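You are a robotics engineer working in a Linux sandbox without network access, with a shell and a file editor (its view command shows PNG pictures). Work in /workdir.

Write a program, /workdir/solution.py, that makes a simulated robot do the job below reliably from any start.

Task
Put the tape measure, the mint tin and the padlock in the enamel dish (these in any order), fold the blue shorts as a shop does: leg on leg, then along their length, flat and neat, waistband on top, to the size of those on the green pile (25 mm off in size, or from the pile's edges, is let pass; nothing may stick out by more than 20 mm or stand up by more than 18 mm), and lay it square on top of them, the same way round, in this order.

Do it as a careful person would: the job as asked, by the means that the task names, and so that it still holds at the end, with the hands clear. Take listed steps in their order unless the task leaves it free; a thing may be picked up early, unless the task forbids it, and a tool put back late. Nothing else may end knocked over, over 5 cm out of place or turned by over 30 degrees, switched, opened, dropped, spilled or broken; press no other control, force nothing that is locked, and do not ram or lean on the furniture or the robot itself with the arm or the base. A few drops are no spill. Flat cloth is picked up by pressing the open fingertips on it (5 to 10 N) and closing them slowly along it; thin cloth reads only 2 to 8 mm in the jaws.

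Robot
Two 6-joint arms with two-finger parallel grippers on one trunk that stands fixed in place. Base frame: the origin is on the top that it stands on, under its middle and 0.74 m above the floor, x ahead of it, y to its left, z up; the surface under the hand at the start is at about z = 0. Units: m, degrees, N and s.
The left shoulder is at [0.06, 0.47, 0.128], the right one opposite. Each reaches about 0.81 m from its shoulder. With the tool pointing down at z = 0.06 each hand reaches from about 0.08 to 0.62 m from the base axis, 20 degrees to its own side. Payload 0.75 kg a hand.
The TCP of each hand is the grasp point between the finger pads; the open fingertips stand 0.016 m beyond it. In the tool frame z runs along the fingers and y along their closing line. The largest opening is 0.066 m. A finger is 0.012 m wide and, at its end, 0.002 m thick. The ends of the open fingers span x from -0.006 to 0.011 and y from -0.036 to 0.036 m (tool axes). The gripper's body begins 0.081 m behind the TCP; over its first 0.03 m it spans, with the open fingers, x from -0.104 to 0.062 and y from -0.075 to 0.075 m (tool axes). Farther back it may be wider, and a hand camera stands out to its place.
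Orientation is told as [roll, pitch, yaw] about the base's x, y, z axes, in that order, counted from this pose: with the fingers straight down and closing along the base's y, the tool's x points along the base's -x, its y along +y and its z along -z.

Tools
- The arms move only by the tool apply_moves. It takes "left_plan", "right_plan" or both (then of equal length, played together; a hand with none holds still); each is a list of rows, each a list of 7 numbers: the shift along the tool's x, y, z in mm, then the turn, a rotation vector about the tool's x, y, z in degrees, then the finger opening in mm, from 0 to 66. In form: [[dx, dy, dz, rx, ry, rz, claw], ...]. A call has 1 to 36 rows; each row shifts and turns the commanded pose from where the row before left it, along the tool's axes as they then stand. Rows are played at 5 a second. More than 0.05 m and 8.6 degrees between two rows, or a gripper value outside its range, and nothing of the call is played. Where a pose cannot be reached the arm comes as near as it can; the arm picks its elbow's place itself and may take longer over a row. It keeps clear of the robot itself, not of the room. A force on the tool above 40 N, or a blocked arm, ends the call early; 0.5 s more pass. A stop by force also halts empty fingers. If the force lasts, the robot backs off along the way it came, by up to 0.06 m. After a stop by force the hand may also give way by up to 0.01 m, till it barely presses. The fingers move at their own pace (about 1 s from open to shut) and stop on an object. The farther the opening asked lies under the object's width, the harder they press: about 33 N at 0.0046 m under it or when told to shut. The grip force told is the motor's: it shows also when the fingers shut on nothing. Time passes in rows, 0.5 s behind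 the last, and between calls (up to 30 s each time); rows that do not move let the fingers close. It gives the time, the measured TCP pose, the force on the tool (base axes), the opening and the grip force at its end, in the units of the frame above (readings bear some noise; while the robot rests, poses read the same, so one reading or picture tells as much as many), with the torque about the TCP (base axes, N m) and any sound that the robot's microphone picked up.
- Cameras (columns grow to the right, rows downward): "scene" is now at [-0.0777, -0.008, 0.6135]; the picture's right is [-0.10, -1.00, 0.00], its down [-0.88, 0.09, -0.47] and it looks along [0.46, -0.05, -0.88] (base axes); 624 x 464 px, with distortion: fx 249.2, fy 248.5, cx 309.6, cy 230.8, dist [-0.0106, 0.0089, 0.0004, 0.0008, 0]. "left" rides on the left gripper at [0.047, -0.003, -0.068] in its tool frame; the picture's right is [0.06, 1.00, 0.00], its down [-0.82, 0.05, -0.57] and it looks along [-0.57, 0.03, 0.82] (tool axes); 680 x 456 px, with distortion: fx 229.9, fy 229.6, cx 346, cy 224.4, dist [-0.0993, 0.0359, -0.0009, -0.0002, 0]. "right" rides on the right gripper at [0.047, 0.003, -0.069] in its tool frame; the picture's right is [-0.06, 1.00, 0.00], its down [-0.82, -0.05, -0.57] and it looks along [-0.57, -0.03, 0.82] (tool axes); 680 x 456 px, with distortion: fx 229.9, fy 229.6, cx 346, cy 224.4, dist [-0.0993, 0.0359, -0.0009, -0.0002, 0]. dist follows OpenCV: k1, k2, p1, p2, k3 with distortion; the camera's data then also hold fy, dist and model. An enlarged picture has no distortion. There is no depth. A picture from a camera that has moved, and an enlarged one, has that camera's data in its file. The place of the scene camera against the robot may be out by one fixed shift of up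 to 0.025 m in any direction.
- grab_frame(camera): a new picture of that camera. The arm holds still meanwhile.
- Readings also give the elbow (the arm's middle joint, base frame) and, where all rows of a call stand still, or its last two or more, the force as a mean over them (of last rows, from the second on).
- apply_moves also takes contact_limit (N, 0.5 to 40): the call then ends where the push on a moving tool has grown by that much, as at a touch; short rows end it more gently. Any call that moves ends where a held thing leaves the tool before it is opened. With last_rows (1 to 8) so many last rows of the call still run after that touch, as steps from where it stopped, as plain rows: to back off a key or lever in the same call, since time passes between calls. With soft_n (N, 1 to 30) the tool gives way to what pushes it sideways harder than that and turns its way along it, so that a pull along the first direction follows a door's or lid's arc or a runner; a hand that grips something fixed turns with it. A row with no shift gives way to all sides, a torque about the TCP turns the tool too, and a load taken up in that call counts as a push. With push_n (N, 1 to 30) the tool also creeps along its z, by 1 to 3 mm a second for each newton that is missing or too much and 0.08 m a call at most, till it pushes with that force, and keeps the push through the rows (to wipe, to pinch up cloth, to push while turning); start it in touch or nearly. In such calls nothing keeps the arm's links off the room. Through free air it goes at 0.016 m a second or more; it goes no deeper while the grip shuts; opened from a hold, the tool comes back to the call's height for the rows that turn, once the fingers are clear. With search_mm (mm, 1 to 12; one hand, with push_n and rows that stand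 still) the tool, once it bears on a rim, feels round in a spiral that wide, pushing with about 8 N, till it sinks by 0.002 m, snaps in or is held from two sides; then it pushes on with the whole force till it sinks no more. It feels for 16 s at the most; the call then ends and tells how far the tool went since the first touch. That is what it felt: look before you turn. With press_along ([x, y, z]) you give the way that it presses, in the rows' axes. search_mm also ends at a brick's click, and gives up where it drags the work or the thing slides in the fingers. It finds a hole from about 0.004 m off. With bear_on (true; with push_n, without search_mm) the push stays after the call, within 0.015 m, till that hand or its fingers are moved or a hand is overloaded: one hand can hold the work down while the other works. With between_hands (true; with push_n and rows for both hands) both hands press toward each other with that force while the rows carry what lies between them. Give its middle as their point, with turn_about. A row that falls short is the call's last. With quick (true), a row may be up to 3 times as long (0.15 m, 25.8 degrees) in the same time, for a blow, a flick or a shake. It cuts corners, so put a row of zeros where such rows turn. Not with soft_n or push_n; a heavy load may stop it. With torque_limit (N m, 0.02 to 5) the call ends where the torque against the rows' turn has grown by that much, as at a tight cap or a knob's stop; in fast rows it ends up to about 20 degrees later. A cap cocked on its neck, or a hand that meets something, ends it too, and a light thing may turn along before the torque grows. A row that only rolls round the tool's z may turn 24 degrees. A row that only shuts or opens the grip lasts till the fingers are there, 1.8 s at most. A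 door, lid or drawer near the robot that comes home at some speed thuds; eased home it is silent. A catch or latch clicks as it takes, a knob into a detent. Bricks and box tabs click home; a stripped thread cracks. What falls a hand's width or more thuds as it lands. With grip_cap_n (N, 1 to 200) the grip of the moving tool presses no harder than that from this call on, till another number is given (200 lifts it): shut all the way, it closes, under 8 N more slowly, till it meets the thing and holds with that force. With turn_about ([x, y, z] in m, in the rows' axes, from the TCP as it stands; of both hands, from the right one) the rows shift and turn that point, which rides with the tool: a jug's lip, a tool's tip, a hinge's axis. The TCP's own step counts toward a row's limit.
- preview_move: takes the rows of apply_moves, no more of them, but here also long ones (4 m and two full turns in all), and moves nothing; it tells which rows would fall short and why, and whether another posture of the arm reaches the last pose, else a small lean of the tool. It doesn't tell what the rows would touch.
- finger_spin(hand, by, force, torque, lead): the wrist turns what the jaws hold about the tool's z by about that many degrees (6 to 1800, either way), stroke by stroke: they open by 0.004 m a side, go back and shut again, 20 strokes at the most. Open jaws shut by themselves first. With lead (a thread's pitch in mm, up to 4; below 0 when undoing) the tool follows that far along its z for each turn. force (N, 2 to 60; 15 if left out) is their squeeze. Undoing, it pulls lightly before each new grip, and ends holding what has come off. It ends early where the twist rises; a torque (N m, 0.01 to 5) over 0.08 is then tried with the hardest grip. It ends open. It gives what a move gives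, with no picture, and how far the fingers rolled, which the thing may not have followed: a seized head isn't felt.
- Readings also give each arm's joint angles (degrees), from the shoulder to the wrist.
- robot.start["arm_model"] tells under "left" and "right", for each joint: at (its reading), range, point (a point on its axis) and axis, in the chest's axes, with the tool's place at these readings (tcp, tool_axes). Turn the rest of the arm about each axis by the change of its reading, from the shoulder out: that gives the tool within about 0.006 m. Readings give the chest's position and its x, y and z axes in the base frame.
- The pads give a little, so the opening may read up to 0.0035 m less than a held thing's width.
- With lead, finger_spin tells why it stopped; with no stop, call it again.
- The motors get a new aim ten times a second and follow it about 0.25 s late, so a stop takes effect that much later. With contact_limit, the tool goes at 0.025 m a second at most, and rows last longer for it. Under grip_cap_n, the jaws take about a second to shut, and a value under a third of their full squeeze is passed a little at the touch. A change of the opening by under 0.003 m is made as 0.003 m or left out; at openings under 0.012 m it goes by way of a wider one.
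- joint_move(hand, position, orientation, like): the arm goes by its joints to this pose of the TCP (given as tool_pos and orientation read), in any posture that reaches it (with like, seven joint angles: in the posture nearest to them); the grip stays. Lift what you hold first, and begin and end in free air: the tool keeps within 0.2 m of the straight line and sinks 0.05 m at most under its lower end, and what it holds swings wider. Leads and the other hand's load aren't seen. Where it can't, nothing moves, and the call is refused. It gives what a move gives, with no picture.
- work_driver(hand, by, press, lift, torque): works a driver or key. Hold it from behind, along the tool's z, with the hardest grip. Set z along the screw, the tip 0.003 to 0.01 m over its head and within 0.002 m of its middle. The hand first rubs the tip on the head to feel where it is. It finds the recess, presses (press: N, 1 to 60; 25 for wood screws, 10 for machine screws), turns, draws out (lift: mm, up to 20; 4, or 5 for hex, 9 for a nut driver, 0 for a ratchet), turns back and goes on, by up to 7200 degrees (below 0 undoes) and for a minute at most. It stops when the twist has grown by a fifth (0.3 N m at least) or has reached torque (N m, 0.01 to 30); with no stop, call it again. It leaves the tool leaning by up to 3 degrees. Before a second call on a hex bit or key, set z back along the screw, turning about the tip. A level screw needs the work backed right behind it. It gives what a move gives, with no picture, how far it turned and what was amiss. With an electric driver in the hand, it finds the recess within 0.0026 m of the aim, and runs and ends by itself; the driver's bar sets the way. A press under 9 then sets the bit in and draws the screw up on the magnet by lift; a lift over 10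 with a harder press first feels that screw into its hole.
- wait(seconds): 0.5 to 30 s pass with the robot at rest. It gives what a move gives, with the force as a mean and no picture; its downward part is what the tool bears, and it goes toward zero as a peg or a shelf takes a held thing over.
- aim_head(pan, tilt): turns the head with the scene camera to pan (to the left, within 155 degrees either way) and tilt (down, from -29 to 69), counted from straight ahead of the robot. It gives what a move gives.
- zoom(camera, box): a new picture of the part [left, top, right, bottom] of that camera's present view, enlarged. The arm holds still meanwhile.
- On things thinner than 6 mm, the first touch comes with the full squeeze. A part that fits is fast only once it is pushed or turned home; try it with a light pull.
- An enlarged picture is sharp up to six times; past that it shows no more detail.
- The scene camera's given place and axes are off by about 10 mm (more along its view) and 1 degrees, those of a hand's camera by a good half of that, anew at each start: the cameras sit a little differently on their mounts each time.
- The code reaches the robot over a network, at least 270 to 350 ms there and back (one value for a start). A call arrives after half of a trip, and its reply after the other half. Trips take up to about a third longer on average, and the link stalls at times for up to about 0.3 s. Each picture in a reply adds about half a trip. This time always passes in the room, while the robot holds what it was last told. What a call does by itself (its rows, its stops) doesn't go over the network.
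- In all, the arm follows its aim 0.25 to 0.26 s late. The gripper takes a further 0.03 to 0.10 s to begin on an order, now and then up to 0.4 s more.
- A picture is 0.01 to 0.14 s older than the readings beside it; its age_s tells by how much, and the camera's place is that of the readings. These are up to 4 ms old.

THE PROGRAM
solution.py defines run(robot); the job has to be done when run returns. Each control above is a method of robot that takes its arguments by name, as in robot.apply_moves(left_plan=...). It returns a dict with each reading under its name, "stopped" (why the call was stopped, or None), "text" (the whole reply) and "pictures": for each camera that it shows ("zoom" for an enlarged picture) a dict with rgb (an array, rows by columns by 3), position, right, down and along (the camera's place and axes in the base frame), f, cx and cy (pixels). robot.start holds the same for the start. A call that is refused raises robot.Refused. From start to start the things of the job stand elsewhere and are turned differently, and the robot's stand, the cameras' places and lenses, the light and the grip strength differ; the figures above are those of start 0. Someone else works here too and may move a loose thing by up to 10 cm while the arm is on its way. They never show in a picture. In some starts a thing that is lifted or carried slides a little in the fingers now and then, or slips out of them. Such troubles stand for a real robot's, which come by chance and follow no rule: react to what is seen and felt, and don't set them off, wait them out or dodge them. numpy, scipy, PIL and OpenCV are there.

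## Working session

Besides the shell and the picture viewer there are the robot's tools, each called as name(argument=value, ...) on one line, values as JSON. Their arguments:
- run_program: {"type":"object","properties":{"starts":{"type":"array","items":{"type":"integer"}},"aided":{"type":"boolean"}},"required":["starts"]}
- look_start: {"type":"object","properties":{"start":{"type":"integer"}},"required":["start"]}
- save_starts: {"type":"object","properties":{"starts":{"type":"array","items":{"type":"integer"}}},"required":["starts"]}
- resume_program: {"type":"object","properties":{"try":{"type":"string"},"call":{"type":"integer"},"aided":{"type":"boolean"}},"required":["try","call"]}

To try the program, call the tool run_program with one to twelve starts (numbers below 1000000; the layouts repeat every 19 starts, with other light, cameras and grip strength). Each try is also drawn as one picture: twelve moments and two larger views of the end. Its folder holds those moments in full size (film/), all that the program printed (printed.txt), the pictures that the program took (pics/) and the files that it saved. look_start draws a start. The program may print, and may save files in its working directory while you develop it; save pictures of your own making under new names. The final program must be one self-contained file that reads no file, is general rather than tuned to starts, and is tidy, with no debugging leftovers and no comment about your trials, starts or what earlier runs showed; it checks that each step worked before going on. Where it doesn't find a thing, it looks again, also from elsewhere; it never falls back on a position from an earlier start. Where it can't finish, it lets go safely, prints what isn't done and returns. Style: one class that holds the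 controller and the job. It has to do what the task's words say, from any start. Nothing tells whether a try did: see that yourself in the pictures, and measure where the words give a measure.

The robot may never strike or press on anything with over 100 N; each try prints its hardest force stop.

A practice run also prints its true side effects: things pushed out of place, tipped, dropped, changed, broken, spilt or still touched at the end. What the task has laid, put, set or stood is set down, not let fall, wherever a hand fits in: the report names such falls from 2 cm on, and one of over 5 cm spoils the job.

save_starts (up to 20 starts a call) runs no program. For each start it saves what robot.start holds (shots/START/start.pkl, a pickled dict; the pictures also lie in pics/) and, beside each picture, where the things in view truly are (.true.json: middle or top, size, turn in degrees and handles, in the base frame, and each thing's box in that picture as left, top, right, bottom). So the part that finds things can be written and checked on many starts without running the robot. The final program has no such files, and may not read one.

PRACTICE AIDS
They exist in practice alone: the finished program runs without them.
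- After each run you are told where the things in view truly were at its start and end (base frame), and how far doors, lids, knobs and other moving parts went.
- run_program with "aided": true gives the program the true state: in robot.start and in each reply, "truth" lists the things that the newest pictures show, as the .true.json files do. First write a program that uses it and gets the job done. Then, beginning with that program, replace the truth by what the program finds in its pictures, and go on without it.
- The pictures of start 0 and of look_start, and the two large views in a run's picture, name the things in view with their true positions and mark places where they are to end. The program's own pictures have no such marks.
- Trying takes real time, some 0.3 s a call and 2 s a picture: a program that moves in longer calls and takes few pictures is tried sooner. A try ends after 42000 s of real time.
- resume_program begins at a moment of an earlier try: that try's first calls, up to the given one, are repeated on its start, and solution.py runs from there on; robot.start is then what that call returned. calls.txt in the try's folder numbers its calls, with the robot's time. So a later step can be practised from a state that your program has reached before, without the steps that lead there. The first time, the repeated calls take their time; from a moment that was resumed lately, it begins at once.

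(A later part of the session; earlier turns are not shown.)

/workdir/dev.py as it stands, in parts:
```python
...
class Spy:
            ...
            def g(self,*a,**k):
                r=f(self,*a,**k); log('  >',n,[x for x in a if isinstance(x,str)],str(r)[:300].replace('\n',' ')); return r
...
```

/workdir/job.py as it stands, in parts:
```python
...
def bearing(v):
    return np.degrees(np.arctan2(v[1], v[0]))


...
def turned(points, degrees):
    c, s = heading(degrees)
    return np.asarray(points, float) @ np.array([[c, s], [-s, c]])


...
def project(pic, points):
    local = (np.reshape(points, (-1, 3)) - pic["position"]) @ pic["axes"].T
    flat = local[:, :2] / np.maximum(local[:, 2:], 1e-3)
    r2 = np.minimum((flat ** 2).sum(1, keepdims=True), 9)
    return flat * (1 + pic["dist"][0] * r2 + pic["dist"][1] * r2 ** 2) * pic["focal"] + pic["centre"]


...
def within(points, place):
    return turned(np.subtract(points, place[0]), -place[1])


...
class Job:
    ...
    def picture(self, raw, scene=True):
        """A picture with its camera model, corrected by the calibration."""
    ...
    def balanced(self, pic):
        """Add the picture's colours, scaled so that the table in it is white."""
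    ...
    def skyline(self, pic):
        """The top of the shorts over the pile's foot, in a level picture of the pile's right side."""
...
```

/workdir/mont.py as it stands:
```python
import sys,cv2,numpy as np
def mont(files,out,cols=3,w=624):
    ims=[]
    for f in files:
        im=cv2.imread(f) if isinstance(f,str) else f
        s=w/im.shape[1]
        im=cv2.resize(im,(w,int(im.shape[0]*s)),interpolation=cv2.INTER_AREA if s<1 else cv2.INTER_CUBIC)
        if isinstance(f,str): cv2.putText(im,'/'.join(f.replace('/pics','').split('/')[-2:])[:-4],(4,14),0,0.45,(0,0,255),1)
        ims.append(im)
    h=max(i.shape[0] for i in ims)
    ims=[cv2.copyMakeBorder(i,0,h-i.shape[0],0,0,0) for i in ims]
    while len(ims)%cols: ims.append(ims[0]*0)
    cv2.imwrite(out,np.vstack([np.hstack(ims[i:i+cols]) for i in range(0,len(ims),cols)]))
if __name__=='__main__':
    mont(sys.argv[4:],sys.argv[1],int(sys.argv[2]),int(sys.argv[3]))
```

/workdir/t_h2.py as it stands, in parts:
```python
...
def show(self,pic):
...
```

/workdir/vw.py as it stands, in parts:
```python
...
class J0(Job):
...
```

run_program(starts=[211,212,213,214,215,216,217,218,219,220,221,222])

```text
start 211: the program ran to its end; ended at 427 s after 224 calls; force stops 0; side effects: none; picture: runs/045_start211/film.png
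truly, at the start (base frame, m): tape measure middle [0.42, -0.392, 0.01], turned 71.0 degrees; pocket dish top [0.26, -0.31, 0.004], turned 90.0 degrees; mint tin middle [0.351, -0.167, 0.009], turned -123.0 degrees; padlock middle [0.514, -0.423, 0.008], turned -154.0 degrees; blue shorts middle [0.354, 0.136, 0.029], its own corners (two of the hem, then the upper outer ends) [[0.384, 0.046, 0.008], [0.453, 0.141, 0.001], [0.301, 0.192, 0.002], [0.329, 0.041, 0.005]], the middle of its top edge [0.243, 0.104, 0.002], 20% lying open; folded green shorts middle [0.366, 0.449, 0.024], turned 101.0 degrees; folded green shorts middle [0.369, 0.456, 0.008], turned 99.0 degrees; enamel dish middle [0.26, -0.31, 0.013], turned 90.0 degrees
truly, at the end (base frame, m): tape measure middle [0.236, -0.283, 0.014], turned -177.0 degrees; pocket dish top [0.26, -0.31, 0.004], turned 90.0 degrees; mint tin middle [0.316, -0.278, 0.023], turned -91.0 degrees; padlock middle [0.23, -0.34, 0.012], turned 98.0 degrees; blue shorts middle [0.362, 0.432, 0.043], its own corners (two of the hem, then the upper outer ends) [[0.275, 0.558, 0.033], [0.267, 0.599, 0.03], [0.234, 0.487, 0.038], [0.234, 0.464, 0.063]], the middle of its top edge [0.246, 0.302, 0.034], 30% lying open; folded green shorts middle [0.359, 0.446, 0.024], turned 101.0 degrees; folded green shorts middle [0.361, 0.447, 0.008], turned 100.0 degrees; enamel dish middle [0.26, -0.31, 0.013], turned 90.0 degrees

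start 212: the program ran to its end; ended at 690 s after 344 calls; force stops 0; side effects: none; picture: runs/045_start212/film.png
truly, at the start (base frame, m): tape measure middle [0.331, -0.191, 0.01], turned 76.0 degrees; pocket dish top [0.26, -0.31, 0.004], turned 90.0 degrees; mint tin middle [0.512, -0.233, 0.009], turned -101.0 degrees; padlock middle [0.427, -0.399, 0.008], turned 100.0 degrees; blue shorts middle [0.367, 0.13, 0.029], its own corners (two of the hem, then the upper outer ends) [[0.441, 0.071, 0.008], [0.447, 0.188, 0.001], [0.292, 0.148, 0.002], [0.399, 0.037, 0.005]], the middle of its top edge [0.293, 0.042, 0.002], 20% lying open; folded green shorts middle [0.343, 0.54, 0.024], turned 102.0 degrees; enamel dish middle [0.26, -0.31, 0.013], turned 90.0 degrees; folded green shorts middle [0.346, 0.547, 0.008], turned 99.0 degrees
truly, at the end (base frame, m): tape measure middle [0.231, -0.285, 0.014], turned 88.0 degrees; pocket dish top [0.26, -0.312, 0.004], turned 90.0 degrees; mint tin middle [0.299, -0.311, 0.013], turned -93.0 degrees; padlock middle [0.228, -0.339, 0.012], turned 87.0 degrees; blue shorts middle [0.357, 0.509, 0.043], its own corners (two of the hem, then the upper outer ends) [[0.286, 0.676, 0.044], [0.272, 0.656, 0.046], [0.208, 0.547, 0.05], [0.212, 0.547, 0.054]], the middle of its top edge [0.227, 0.371, 0.038], 29% lying open; folded green shorts middle [0.347, 0.535, 0.024], turned 97.0 degrees; folded green shorts middle [0.351, 0.538, 0.008], turned 95.0 degrees; enamel dish middle [0.26, -0.312, 0.013], turned 90.0 degrees
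Looking at the shorts again: the cloth slipped.
Looking at the shorts again: the cloth slipped.

start 213: the program ran to its end; ended at 1543 s after 705 calls; force stops 0; side effects: none; picture: runs/045_start213/film.png
truly, at the start (base frame, m): tape measure middle [0.58, -0.204, 0.01], turned -61.0 degrees; pocket dish top [0.31, -0.31, 0.004], turned 90.0 degrees; mint tin middle [0.331, -0.151, 0.009], turned -139.0 degrees; padlock middle [0.42, -0.421, 0.008], turned 83.0 degrees; blue shorts middle [0.412, 0.06, 0.029], its own corners (two of the hem, then the upper outer ends) [[0.494, 0.012, 0.008], [0.483, 0.129, 0.001], [0.335, 0.066, 0.002], [0.457, -0.028, 0.005]], the middle of its top edge [0.351, -0.038, 0.002], 20% lying open; enamel dish middle [0.31, -0.31, 0.013], turned 90.0 degrees
truly, at the end (base frame, m): tape measure middle [0.283, -0.291, 0.014], turned -3.0 degrees; pocket dish top [0.31, -0.31, 0.004], turned 90.0 degrees; mint tin middle [0.353, -0.31, 0.013], turned -92.0 degrees; padlock middle [0.284, -0.335, 0.012], turned 88.0 degrees; blue shorts middle [0.41, 0.528, 0.043], its own corners (two of the hem, then the upper outer ends) [[0.369, 0.668, 0.034], [0.382, 0.682, 0.057], [0.27, 0.603, 0.038], [0.287, 0.603, 0.042]], the middle of its top edge [0.24, 0.426, 0.047], 30% lying open; folded green shorts middle [0.397, 0.554, 0.024], turned 81.0 degrees; folded green shorts middle [0.405, 0.553, 0.008], turned 81.0 degrees; enamel dish middle [0.31, -0.31, 0.013], turned 90.0 degrees
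Looking at the shorts again: they do not lie square on the pile.
Looking at the shorts again: they do not lie leg on leg.
Looking at the shorts again: stopped in row 12 (right hand): the held thing left the tool; the commanded pose is now the measured one.
Looking at the shorts again: they do not lie square on the pile.
Looking at the shorts again: they do not lie leg on leg.

start 214: the program ran to its end; ended at 808 s after 393 calls; force stops 0; side effects: none; picture: runs/045_start214/film.png
truly, at the start (base frame, m): tape measure middle [0.393, -0.428, 0.01], turned -7.0 degrees; pocket dish top [0.26, -0.31, 0.004], turned 90.0 degrees; mint tin middle [0.418, -0.257, 0.009], turned 69.0 degrees; padlock middle [0.484, -0.143, 0.008], turned 164.0 degrees; blue shorts middle [0.337, 0.089, 0.029], its own corners (two of the hem, then the upper outer ends) [[0.417, 0.039, 0.008], [0.41, 0.156, 0.001], [0.26, 0.098, 0.002], [0.379, -0.001, 0.005]], the middle of its top edge [0.273, -0.007, 0.002], 20% lying open; enamel dish middle [0.26, -0.31, 0.013], turned 90.0 degrees
truly, at the end (base frame, m): tape measure middle [0.228, -0.285, 0.014], turned 90.0 degrees; pocket dish top [0.26, -0.31, 0.004], turned 90.0 degrees; mint tin middle [0.301, -0.308, 0.013], turned 87.0 degrees; padlock middle [0.232, -0.334, 0.012], turned 87.0 degrees; blue shorts middle [0.362, 0.597, 0.042], its own corners (two of the hem, then the upper outer ends) [[0.315, 0.77, 0.018], [0.313, 0.774, 0.041], [0.199, 0.626, 0.039], [0.208, 0.627, 0.054]], the middle of its top edge [0.229, 0.446, 0.044], 31% lying open; folded green shorts middle [0.343, 0.607, 0.024], turned 94.0 degrees; folded green shorts middle [0.348, 0.614, 0.008], turned 93.0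 degrees; enamel dish middle [0.26, -0.31, 0.013], turned 90.0 degrees
Looking at the shorts again: the fingers caught too little cloth.
Looking at the shorts again: the cloth slipped.
Looking at the shorts again: they do not lie leg on leg.
Looking at the shorts again: the cloth slipped.

start 215: the program ran to its end; ended at 796 s after 387 calls; force stops 1, the hardest at 52 N; side effects: none; picture: runs/045_start215/film.png
truly, at the start (base frame, m): tape measure middle [0.448, -0.416, 0.01], turned 154.0 degrees; pocket dish top [0.31, -0.36, 0.004], turned 90.0 degrees; mint tin middle [0.556, -0.415, 0.009], turned 147.0 degrees; padlock middle [0.522, -0.324, 0.008], turned 76.0 degrees; blue shorts middle [0.378, 0.015, 0.029], its own corners (two of the hem, then the upper outer ends) [[0.411, -0.075, 0.008], [0.477, 0.022, 0.001], [0.324, 0.069, 0.002], [0.357, -0.082, 0.005]], the middle of its top edge [0.269, -0.022, 0.002], 20% lying open; folded green shorts middle [0.372, 0.485, 0.024], turned 97.0 degrees; folded green shorts middle [0.377, 0.495, 0.008], turned 94.0 degrees; enamel dish middle [0.31, -0.36, 0.013], turned 90.0 degrees
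truly, at the end (base frame, m): tape measure middle [0.284, -0.339, 0.014], turned -92.0 degrees; pocket dish top [0.312, -0.36, 0.004], turned 90.0 degrees; mint tin middle [0.353, -0.361, 0.013], turned -95.0 degrees; padlock middle [0.282, -0.383, 0.012], turned 85.0 degrees; blue shorts middle [0.391, 0.465, 0.043], its own corners (two of the hem, then the upper outer ends) [[0.312, 0.633, 0.033], [0.305, 0.633, 0.047], [0.253, 0.499, 0.044], [0.246, 0.486, 0.07]], the middle of its top edge [0.268, 0.333, 0.035], 29% lying open; folded green shorts middle [0.384, 0.491, 0.024], turned 93.0 degrees; enamel dish middle [0.312, -0.36, 0.013], turned 90.0 degrees; folded green shorts middle [0.389, 0.492, 0.008], turned 93.0 degrees
Looking at the shorts again: stopped in row 5 (right hand): the force on the tool passed its limit at 52 N (the readings are from after the stop); the commanded pose is now the measured one.

start 216: the program ran to its end; ended at 399 s after 208 calls; force stops 0; side effects: none; picture: runs/045_start216/film.png
truly, at the start (base frame, m): tape measure middle [0.567, -0.36, 0.01], turned -29.0 degrees; pocket dish top [0.38, -0.334, 0.004], turned -29.0 degrees; mint tin middle [0.529, -0.228, 0.009], turned 160.0 degrees; padlock middle [0.607, -0.278, 0.008], turned -13.0 degrees; blue shorts middle [0.337, 0.067, 0.029], its own corners (two of the hem, then the upper outer ends) [[0.395, -0.009, 0.008], [0.429, 0.102, 0.001], [0.269, 0.102, 0.002], [0.344, -0.032, 0.005]], the middle of its top edge [0.243, 0.0, 0.002], 20% lying open; enamel dish middle [0.38, -0.334, 0.013], turned -29.0 degrees; folded green shorts middle [0.347, 0.385, 0.024], turned 97.0 degrees; folded green shorts middle [0.352, 0.394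, 0.008], turned 94.0 degrees
truly, at the end (base frame, m): tape measure middle [0.352, -0.352, 0.014], turned -27.0 degrees; pocket dish top [0.383, -0.336, 0.004], turned -28.0 degrees; mint tin middle [0.406, -0.3, 0.013], turned 154.0 degrees; padlock middle [0.396, -0.37, 0.012], turned 150.0 degrees; blue shorts middle [0.351, 0.358, 0.042], its own corners (two of the hem, then the upper outer ends) [[0.292, 0.514, 0.033], [0.273, 0.533, 0.043], [0.189, 0.378, 0.044], [0.206, 0.382, 0.067]], the middle of its top edge [0.218, 0.201, 0.044], 31% lying open; enamel dish middle [0.383, -0.336, 0.013], turned -28.0 degrees; folded green shorts middle [0.339, 0.379, 0.024], turned 96.0 degrees; folded green shorts middle [0.345, 0.382, 0.008], turned 95.0 degrees

start 217: the program ran to its end; ended at 371 s after 198 calls; force stops 0; side effects: none; picture: runs/045_start217/film.png
truly, at the start (base frame, m): tape measure middle [0.462, -0.456, 0.01], turned 122.0 degrees; pocket dish top [0.26, -0.31, 0.004], turned 90.0 degrees; mint tin middle [0.538, -0.289, 0.009], turned -50.0 degrees; padlock middle [0.52, -0.205, 0.008], turned 82.0 degrees; blue shorts middle [0.299, 0.111, 0.029], its own corners (two of the hem, then the upper outer ends) [[0.356, 0.034, 0.008], [0.392, 0.145, 0.001], [0.232, 0.147, 0.002], [0.305, 0.012, 0.005]], the middle of its top edge [0.204, 0.045, 0.002], 20% lying open; enamel dish middle [0.26, -0.31, 0.013], turned 90.0 degrees
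truly, at the end (base frame, m): tape measure middle [0.236, -0.294, 0.014], turned 180.0 degrees; pocket dish top [0.262, -0.313, 0.004], turned 90.0 degrees; mint tin middle [0.304, -0.32, 0.013], turned 88.0 degrees; padlock middle [0.233, -0.341, 0.012], turned 89.0 degrees; blue shorts middle [0.378, 0.533, 0.043], its own corners (two of the hem, then the upper outer ends) [[0.383, 0.682, 0.034], [0.341, 0.716, 0.046], [0.243, 0.608, 0.041], [0.246, 0.601, 0.061]], the middle of its top edge [0.208, 0.436, 0.037], 31% lying open; folded green shorts middle [0.365, 0.565, 0.024], turned 82.0 degrees; folded green shorts middle [0.369, 0.559, 0.008], turned 80.0 degrees; enamel dish middle [0.262, -0.313, 0.013], turned 90.0 degrees

start 218: the program ran to its end; ended at 552 s after 271 calls; force stops 0; side effects: none; picture: runs/045_start218/film.png
truly, at the start (base frame, m): tape measure middle [0.457, -0.229, 0.01], turned -102.0 degrees; pocket dish top [0.361, -0.381, 0.004], turned 11.0 degrees; mint tin middle [0.541, -0.254, 0.009], turned 156.0 degrees; padlock middle [0.446, -0.078, 0.008], turned 19.0 degrees; blue shorts middle [0.312, 0.116, 0.029], its own corners (two of the hem, then the upper outer ends) [[0.37, 0.04, 0.008], [0.404, 0.153, 0.001], [0.244, 0.151, 0.002], [0.32, 0.017, 0.005]], the middle of its top edge [0.219, 0.048, 0.002], 20% lying open; enamel dish middle [0.361, -0.381, 0.013], turned 11.0 degrees
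truly, at the end (base frame, m): tape measure middle [0.384, -0.347, 0.014], turned -80.0 degrees; pocket dish top [0.361, -0.381, 0.004], turned 11.0 degrees; mint tin middle [0.373, -0.421, 0.013], turned -169.0 degrees; padlock middle [0.33, -0.356, 0.012], turned 10.0 degrees; blue shorts middle [0.4, 0.567, 0.043], its own corners (two of the hem, then the upper outer ends) [[0.367, 0.738, 0.04], [0.349, 0.728, 0.041], [0.25, 0.624, 0.041], [0.26, 0.637, 0.045]], the middle of its top edge [0.236, 0.458, 0.037], 30% lying open; folded green shorts middle [0.381, 0.591, 0.024], turned 88.0 degrees; folded green shorts middle [0.388, 0.6, 0.008], turned 87.0 degrees; enamel dish middle [0.361, -0.381, 0.013], turned 11.0 degrees
Looking at the shorts again: the cloth slipped.
Looking at the shorts again: the cloth slipped.

start 219: the program ran to its end; ended at 889 s after 449 calls; force stops 0; side effects: none; picture: runs/045_start219/film.png
truly, at the start (base frame, m): tape measure middle [0.528, -0.382, 0.01], turned 67.0 degrees; pocket dish top [0.392, -0.389, 0.004], turned 81.0 degrees; mint tin middle [0.421, -0.15, 0.009], turned -42.0 degrees; padlock middle [0.548, -0.252, 0.008], turned 18.0 degrees; blue shorts middle [0.404, 0.053, 0.029], its own corners (two of the hem, then the upper outer ends) [[0.456, -0.026, 0.008], [0.499, 0.083, 0.001], [0.339, 0.094, 0.002], [0.405, -0.046, 0.005]], the middle of its top edge [0.306, -0.007, 0.002], 20% lying open; folded green shorts middle [0.362, 0.445, 0.024], turned 70.0 degrees; folded green shorts middle [0.361, 0.442, 0.008], turned 68.0 degrees; enamel dish middle [0.392, -0.389, 0.013], turned 81.0 degrees
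truly, at the end (base frame, m): tape measure middle [0.367, -0.361, 0.014], turned 171.0 degrees; pocket dish top [0.392, -0.39, 0.004], turned 81.0 degrees; mint tin middle [0.435, -0.396, 0.013], turned 83.0 degrees; padlock middle [0.361, -0.413, 0.012], turned 84.0 degrees; blue shorts middle [0.363, 0.42, 0.042], its own corners (two of the hem, then the upper outer ends) [[0.389, 0.592, 0.041], [0.388, 0.615, 0.046], [0.233, 0.517, 0.035], [0.249, 0.514, 0.059]], the middle of its top edge [0.18, 0.346, 0.053], 31% lying open; enamel dish middle [0.392, -0.39, 0.013], turned 81.0 degrees; folded green shorts middle [0.367, 0.442, 0.024], turned 69.0 degrees; folded green shorts middle [0.365, 0.437, 0.008], turned 69.0 degrees
Looking at the shorts again: they do not lie square on the pile.
Looking at the shorts again: they do not lie leg on leg.
Looking at the shorts again: the fingers caught too little cloth.

start 220: the program ran to its end; ended at 518 s after 260 calls; force stops 0; side effects: none; picture: runs/045_start220/film.png
truly, at the start (base frame, m): tape measure middle [0.53, -0.176, 0.01], turned -29.0 degrees; pocket dish top [0.31, -0.36, 0.004], turned 90.0 degrees; mint tin middle [0.398, -0.163, 0.009], turned 122.0 degrees; padlock middle [0.507, -0.384, 0.008], turned 34.0 degrees; blue shorts middle [0.385, 0.028, 0.029], its own corners (two of the hem, then the upper outer ends) [[0.414, -0.062, 0.008], [0.484, 0.031, 0.001], [0.333, 0.085, 0.002], [0.359, -0.067, 0.005]], the middle of its top edge [0.274, -0.003, 0.002], 20% lying open; enamel dish middle [0.31, -0.36, 0.013], turned 90.0 degrees
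truly, at the end (base frame, m): tape measure middle [0.283, -0.338, 0.014], turned 0.0 degrees; pocket dish top [0.311, -0.36, 0.004], turned 90.0 degrees; mint tin middle [0.35, -0.355, 0.013], turned 91.0 degrees; padlock middle [0.283, -0.385, 0.012], turned 93.0 degrees; blue shorts middle [0.373, 0.487, 0.042], its own corners (two of the hem, then the upper outer ends) [[0.323, 0.648, 0.033], [0.293, 0.655, 0.041], [0.232, 0.506, 0.039], [0.26, 0.52, 0.043]], the middle of its top edge [0.224, 0.35, 0.05], 30% lying open; folded green shorts middle [0.355, 0.505, 0.024], turned 92.0 degrees; folded green shorts middle [0.36, 0.512, 0.008], turned 91.0 degrees; enamel dish middle [0.311, -0.36, 0.013], turned 90.0 degrees

start 221: the program ran to its end; ended at 414 s after 220 calls; force stops 0; side effects: none; picture: runs/045_start221/film.png
truly, at the start (base frame, m): tape measure middle [0.527, -0.387, 0.01], turned 129.0 degrees; pocket dish top [0.334, -0.347, 0.004], turned -180.0 degrees; mint tin middle [0.544, -0.277, 0.009], turned 85.0 degrees; padlock middle [0.386, -0.177, 0.008], turned 41.0 degrees; blue shorts middle [0.279, 0.11, 0.029], its own corners (two of the hem, then the upper outer ends) [[0.351, 0.048, 0.008], [0.362, 0.165, 0.001], [0.205, 0.131, 0.002], [0.307, 0.015, 0.005]], the middle of its top edge [0.201, 0.025, 0.002], 20% lying open; enamel dish middle [0.334, -0.347, 0.013], turned -180.0 degrees
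truly, at the end (base frame, m): tape measure middle [0.362, -0.315, 0.014], turned 91.0 degrees; pocket dish top [0.334, -0.349, 0.004], turned -180.0 degrees; mint tin middle [0.336, -0.39, 0.013], turned 1.0 degrees; padlock middle [0.31, -0.321, 0.012], turned 0.0 degrees; blue shorts middle [0.357, 0.463, 0.042], its own corners (two of the hem, then the upper outer ends) [[0.251, 0.593, 0.033], [0.262, 0.637, 0.012], [0.224, 0.444, 0.037], [0.214, 0.463, 0.053]], the middle of its top edge [0.257, 0.296, 0.041], 30% lying open; folded green shorts middle [0.339, 0.474, 0.024], turned 107.0 degrees; folded green shorts middle [0.349, 0.471, 0.008], turned 105.0 degrees; enamel dish middle [0.334, -0.349, 0.013], turned -180.0 degrees

start 222: the program ran to its end; ended at 382 s after 205 calls; force stops 0; side effects: none; picture: runs/045_start222/film.png
truly, at the start (base frame, m): tape measure middle [0.498, -0.328, 0.01], turned -109.0 degrees; pocket dish top [0.26, -0.36, 0.004], turned 90.0 degrees; mint tin middle [0.267, -0.472, 0.009], turned 22.0 degrees; padlock middle [0.418, -0.266, 0.008], turned 136.0 degrees; blue shorts middle [0.337, 0.066, 0.029], its own corners (two of the hem, then the upper outer ends) [[0.393, -0.011, 0.008], [0.43, 0.1, 0.001], [0.27, 0.103, 0.002], [0.343, -0.033, 0.005]], the middle of its top edge [0.242, 0.001, 0.002], 20% lying open; folded green shorts middle [0.335, 0.487, 0.024], turned 108.0 degrees; folded green shorts middle [0.342, 0.489, 0.008], turned 105.0 degrees; enamel dish middle [0.26, -0.36, 0.013], turned 90.0 degrees
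truly, at the end (base frame, m): tape measure middle [0.243, -0.332, 0.014], turned -4.0 degrees; pocket dish top [0.266, -0.361, 0.004], turned 90.0 degrees; mint tin middle [0.309, -0.363, 0.013], turned 93.0 degrees; padlock middle [0.236, -0.391, 0.012], turned 95.0 degrees; blue shorts middle [0.359, 0.474, 0.042], its own corners (two of the hem, then the upper outer ends) [[0.244, 0.595, 0.033], [0.236, 0.631, 0.032], [0.223, 0.496, 0.039], [0.226, 0.494, 0.06]], the middle of its top edge [0.255, 0.328, 0.035], 29% lying open; folded green shorts middle [0.344, 0.493, 0.024], turned 106.0 degrees; folded green shorts middle [0.352, 0.492, 0.008], turned 104.0 degrees; enamel dish middle [0.266, -0.361, 0.013], turned 90.0 degrees
```

```bash
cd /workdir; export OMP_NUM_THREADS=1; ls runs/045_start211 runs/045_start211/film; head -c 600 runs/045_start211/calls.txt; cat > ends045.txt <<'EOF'
211 .275 .558 .033 .267 .599 .03 .234 .487 .038 .234 .464 .063 .246 .302 .034 .359 .446 101 .366 .449 101
212 .286 .676 .044 .272 .656 .046 .208 .547 .05 .212 .547 .054 .227 .371 .038 .347 .535 97 .343 .54 102
213 .369 .668 .034 .382 .682 .057 .27 .603 .038 .287 .603 .042 .24 .426 .047 .397 .554 81 .397 .554 81
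214 .315 .77 .018 .313 .774 .041 .199 .626 .039 .208 .627 .054 .229 .446 .044 .343 .607 94 .343 .607 94
215 .312 .633 .033 .305 .633 .047 .253 .499 .044 .246 .486 .07 .268 .333 .035 .384 .491 93 .372 .485 97
216 .292 .514 .033 .273 .533 .043 .189 .378 .044 .206 .382 .067 .218 .201 .044 .339 .379 96 .347 .385 97
217 .383 .682 .034 .341 .716 .046 .243 .608 .041 .246 .601 .061 .208 .436 .037 .365 .565 82 .365 .565 82
218 .367 .738 .04 .349 .728 .041 .25 .624 .041 .26 .637 .045 .236 .458 .037 .381 .591 88 .381 .591 88
219 .389 .592 .041 .388 .615 .046 .233 .517 .035 .249 .514 .059 .18 .346 .053 .367 .442 69 .362 .445 70
220 .323 .648 .033 .293 .655 .041 .232 .506 .039 .26 .52 .043 .224 .35 .05 .355 .505 92 .355 .505 92
221 .251 .593 .033 .262 .637 .012 .224 .444 .037 .214 .463 .053 .257 .296 .041 .339 .474 107 .339 .474 107
222 .244 .595 .033 .236 .631 .032 .223 .496 .039 .226 .494 .06 .255 .328 .035 .344 .493 106 .335 .487 108
EOF
cat > t_un.py <<'EOF'
"""t_un.py RUN: measures of an unaided run from endsRUN.txt and the program's own pictures"""
import sys,glob,json,re
from job import *
from mont import mont
from t_h2 import show
from vw import J0
run=sys.argv[1]; ims=[]; tops=[]
def load(j,f,scene):
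    raw={k:(np.array(v) if isinstance(v,list) else v) for k,v in json.load(open(f[:-4]+'.json')).items()}; raw['rgb']=cv2.imread(f)[...,::-1].copy(); return j.balanced(j.picture(raw,scene))
for line in open(f'ends{run}.txt'):
    s,*v=line.split(); v=np.array(v,float); pts=v[:15].reshape(5,3); g=v[15:18]
    P=(g[:2]-turned((.139,.1585),g[2]-90),g[2]-90); own=(1000*within(pts[:,:2],P)).round().astype(int)
    fs=sorted(glob.glob(f'runs/{run}_start{s}/pics/*.png'),key=lambda f:int(f.split('/')[-1].split('_')[0])); k=max(i for i,f in enumerate(fs) if f.endswith('right.png'))
    j=J0(np.zeros(6)); pic=load(j,fs[k+1],False); fr=load(j,fs[k],False); yaw=bearing(fr['axes'][0])+3.4
    j.pile=(pic['position'][:2]+turned((-.133,.352),yaw),yaw); im,u=show(j,pic); h=j.skyline(pic)
    print(s,'hems',own[:2].tolist(),'waist',own[2:4].tolist(),'neck',own[4].tolist(),'z',(1000*pts[:,2]).astype(int).tolist(),'side view ~%.4f u %.2f'%(h,u))
    cv2.putText(im,f'{s} ~{h:.4f}',(4,20),0,.7,(0,0,255),2); ims.append(im)
mont(ims,'v/a.png',4,480)
EOF
python3 t_un.py 045
```

```text
runs/045_start211:
calls.txt
film
film.png
pics
printed.txt
solution.py

runs/045_start211/film:
00_0s.png
01_22s.png
02_43s.png
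03_79s.png
04_110s.png
05_137s.png
06_166s.png
07_191s.png
08_232s.png
09_278s.png
10_346s.png
11_427s.png
1 1.4 s aim_head
2 1.7 s grab_frame
3 5.1 s apply_moves
4 5.4 s zoom
5 5.9 s zoom
6 8.4 s apply_moves
7 8.8 s zoom
8 9.3 s zoom
9 11.3 s apply_moves
10 11.7 s zoom
11 12.2 s zoom
12 15.6 s apply_moves
13 15.9 s zoom
14 16.5 s zoom
15 18.4 s apply_moves
16 22.0 s joint_move
17 24.8 s joint_move
18 25.2 s grab_frame
19 25.7 s zoom
20 26.3 s zoom
21 26.9 s zoom
22 27.4 s zoom
23 27.9 s zoom
24 32.6 s apply_moves
25 33.7 s apply_moves
26 34.1 s grab_frame
27 35.9 s apply_moves
28 38.4 s apply_moves
29 43.5 s apply_moves
30 44.5 s apply_moves
31 46.2 s apply_moves
32 47.7 s apply_moves
33 49.2 s apTraceback (most recent call last):
  File "/workdir/t_un.py", line 15, in <module>
    j.pile=(pic['position'][:2]+turned((-.133,.352),yaw),yaw); im,u=show(j,pic); h=j.skyline(pic)
                                                                    ~~~~^^^^^^^
  File "/workdir/t_h2.py", line 10, in show
    sk=outlines(colour_mask(rgb,'pale blue'))[0]; level,along=sk.T
       ~~~~~~~~~~~~~~~~~~~~~~~~~~~~~~~~~~~~~~^^^
IndexError: list index out of range
```

View /workdir/v/a.png

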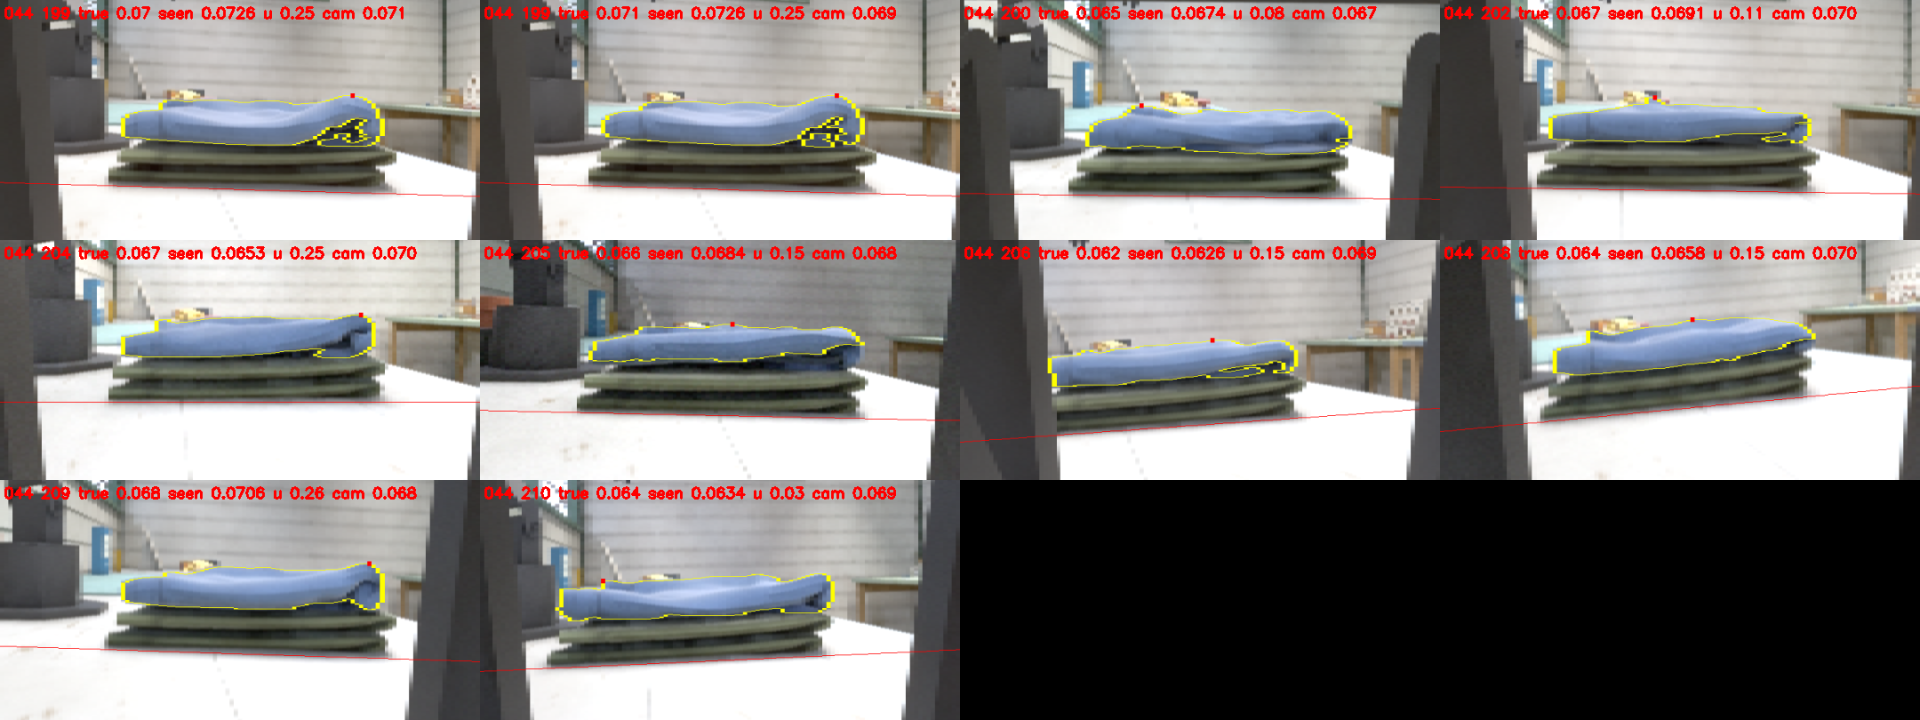

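```bash
cd /workdir; export OMP_NUM_THREADS=1; sed -i "s/yaw=bearing(fr\['axes'\]\[0\])+3.4/yaw=bearing(-fr['axes'][0])+3/" t_un.py; python3 t_un.py 045
```

```text
211 hems [[78, 284], [78, 326]] waist [[24, 223], [20, 200]] neck [1, 39] z [33, 30, 38, 63, 34] side view ~0.0595 u 0.23
212 hems [[96, 306], [79, 288]] waist [[2, 187], [6, 187]] neck [0, 10] z [44, 46, 50, 54, 38] side view ~0.0565 u 0.16
213 hems [[94, 267], [104, 283]] waist [[6, 187], [23, 190]] neck [4, 8] z [34, 57, 38, 42, 47] side view ~0.0591 u 0.10
214 hems [[122, 323], [121, 327]] waist [[-3, 187], [6, 188]] neck [14, 6] z [18, 41, 39, 54, 44] side view ~0.0552 u 0.17
215 hems [[75, 304], [68, 304]] waist [[9, 173], [1, 161]] neck [15, 7] z [33, 47, 44, 70, 35] side view ~0.0605 u 0.03
216 hems [[106, 298], [89, 319]] waist [[-10, 173], [7, 175]] neck [0, -6] z [33, 43, 44, 67, 44] side view ~0.0594 u 0.07
217 hems [[141, 277], [94, 305]] waist [[12, 184], [16, 178]] neck [1, 9] z [34, 46, 41, 61, 37] side view ~0.0560 u 0.13
218 hems [[120, 305], [102, 294]] waist [[7, 187], [16, 200]] neck [-1, 21] z [40, 41, 41, 45, 37] side view ~0.0573 u 0.21
219 hems [[106, 306], [97, 328]] waist [[-13, 180], [3, 183]] neck [-1, 2] z [41, 46, 35, 59, 53] side view ~0.0557 u 0.21
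220 hems [[112, 303], [82, 311]] waist [[16, 164], [45, 177]] neck [3, 8] z [33, 41, 39, 43, 50] side view ~0.0601 u 0.12
221 hems [[90, 298], [113, 337]] waist [[20, 163], [16, 185]] neck [9, 12] z [33, 12, 37, 53, 41] side view ~0.0551 u 0.20
222 hems [[71, 284], [73, 321]] waist [[24, 195], [26, 192]] neck [8, 24] z [33, 32, 39, 60, 35] side view ~0.0579 u 0.23
```

View /workdir/v/a.png

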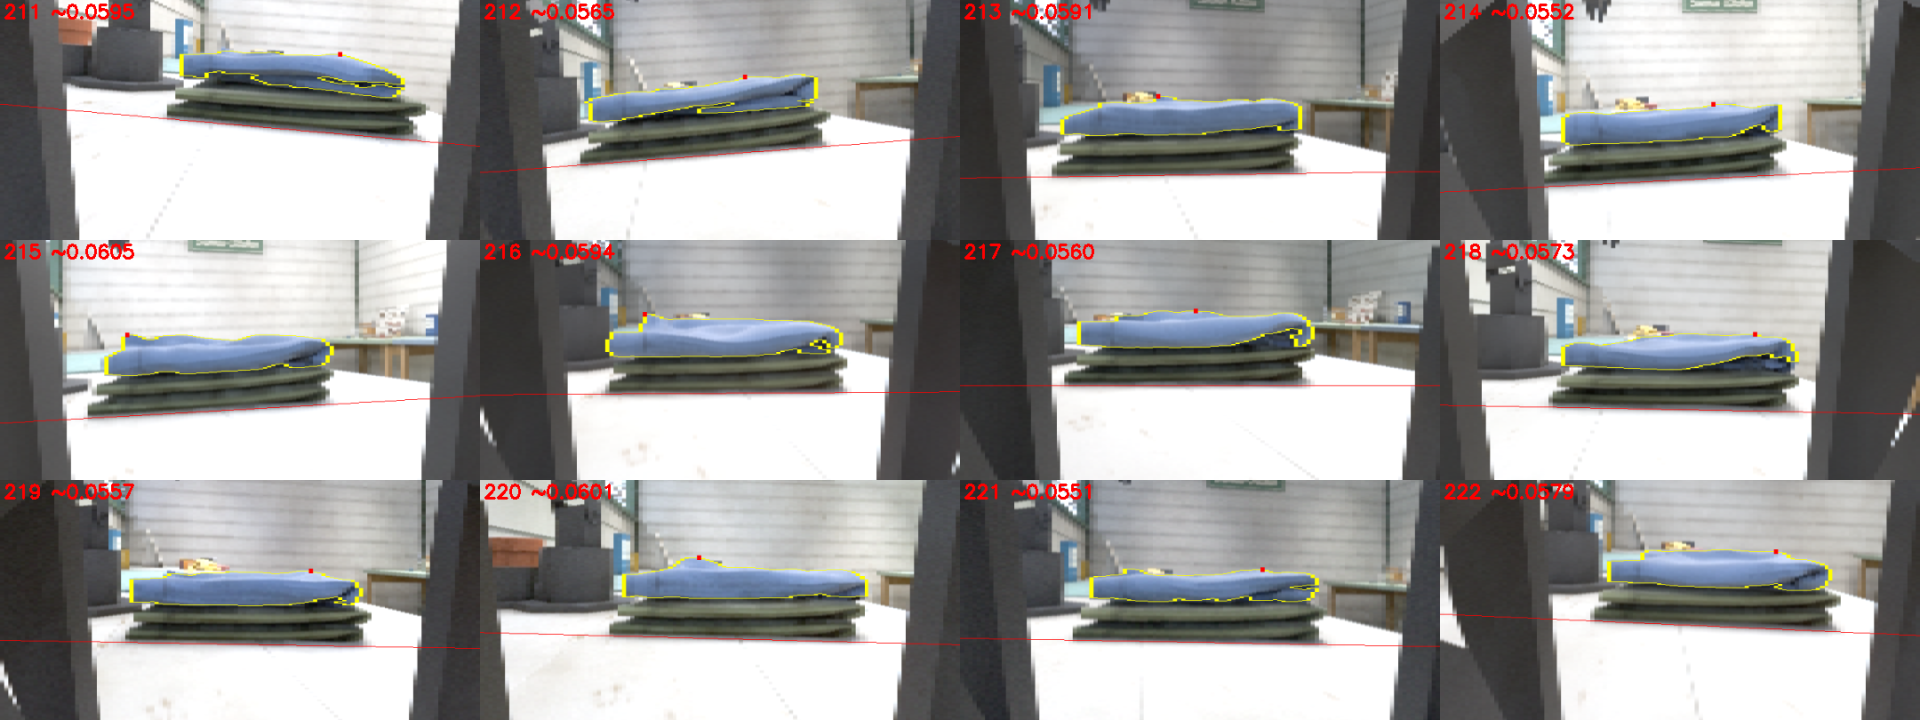

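```bash
cd /workdir; export OMP_NUM_THREADS=1; cat > t_last.py <<'EOF'
"""t_last.py RUN starts..: the program's top view of the packet before its last side view"""
import sys,glob,cv2
from mont import mont
ims=[]
for s in sys.argv[2:]:
    fs=sorted(glob.glob(f'runs/{sys.argv[1]}_start{s}/pics/*.png'),key=lambda f:int(f.split('/')[-1].split('_')[0])); k=max(i for i,f in enumerate(fs) if f.endswith('right.png'))
    im=cv2.imread(fs[k-1]); im=cv2.resize(im,(620,int(620*im.shape[0]/im.shape[1]))); cv2.putText(im,s,(4,30),0,1,(0,0,255),2); ims.append(im)
mont(ims,'v/a.png',4,490)
EOF
python3 t_last.py 045 $(seq 211 222); python3 - <<'EOF'
import glob,cv2
from mont import mont
fs=sorted(glob.glob('runs/045_start211/pics/*.png'),key=lambda f:int(f.split('/')[-1].split('_')[0]))
print([f.split('/')[-1] for f in fs[10:45]])
ims=[]
for f in fs[16:36]:
    im=cv2.imread(f); im=cv2.resize(im,(480,360)); cv2.putText(im,f.split('/')[-1],(4,30),0,1,(0,0,255),2); ims.append(im)
mont(ims,'v/b.png',5,390)
EOF
sed -n 24,75p runs/045_start211/calls.txt | tr '\n' ';'
```

```text
['015_zoom.png', '016_zoom.png', '021_scene.png', '022_zoom.png', '023_zoom.png', '024_zoom.png', '025_zoom.png', '026_zoom.png', '030_right.png', '042_zoom.png', '043_zoom.png', '044_zoom.png', '045_zoom.png', '046_zoom.png', '050_right.png', '059_zoom.png', '060_zoom.png', '061_zoom.png', '062_zoom.png', '064_zoom.png', '067_right.png', '079_zoom.png', '080_zoom.png', '081_zoom.png', '082_zoom.png', '083_zoom.png', '090_scene.png', '091_zoom.png', '103_scene.png', '109_zoom.png', '110_scene.png', '111_zoom.png', '112_zoom.png', '113_zoom.png', '114_zoom.png']
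24 32.6 s apply_moves;25 33.7 s apply_moves;26 34.1 s grab_frame;27 35.9 s apply_moves;28 38.4 s apply_moves;29 43.5 s apply_moves;30 44.5 s apply_moves;31 46.2 s apply_moves;32 47.7 s apply_moves;33 49.2 s apply_moves;34 51.4 s joint_move;35 51.7 s zoom;36 52.2 s zoom;37 52.8 s zoom;38 53.4 s zoom;39 54.0 s zoom;40 57.7 s apply_moves;41 58.8 s apply_moves;42 59.2 s grab_frame;43 61.0 s apply_moves;44 63.1 s apply_moves;45 66.5 s apply_moves;46 68.3 s apply_moves;47 69.6 s apply_moves;48 71.5 s joint_move;49 72.0 s zoom;50 72.5 s zoom;51 73.1 s zoom;52 73.6 s zoom;53 74.2 s zoom;54 77.4 s apply_moves;55 78.5 s apply_moves;56 78.8 s grab_frame;57 80.7 s apply_moves;58 83.0 s apply_moves;59 87.7 s apply_moves;60 88.7 s apply_moves;61 90.4 s apply_moves;62 92.0 s apply_moves;63 93.5 s apply_moves;64 95.8 s joint_move;65 96.2 s zoom;66 96.7 s zoom;67 97.2 s zoom;68 97.7 s zoom;69 98.4 s zoom;70 102.7 s apply_moves;71 106.2 s apply_moves;72 107.8 s apply_moves;73 110.4 s joint_move;74 110.8 s grab_frame;75 111.3 s zoom;
```

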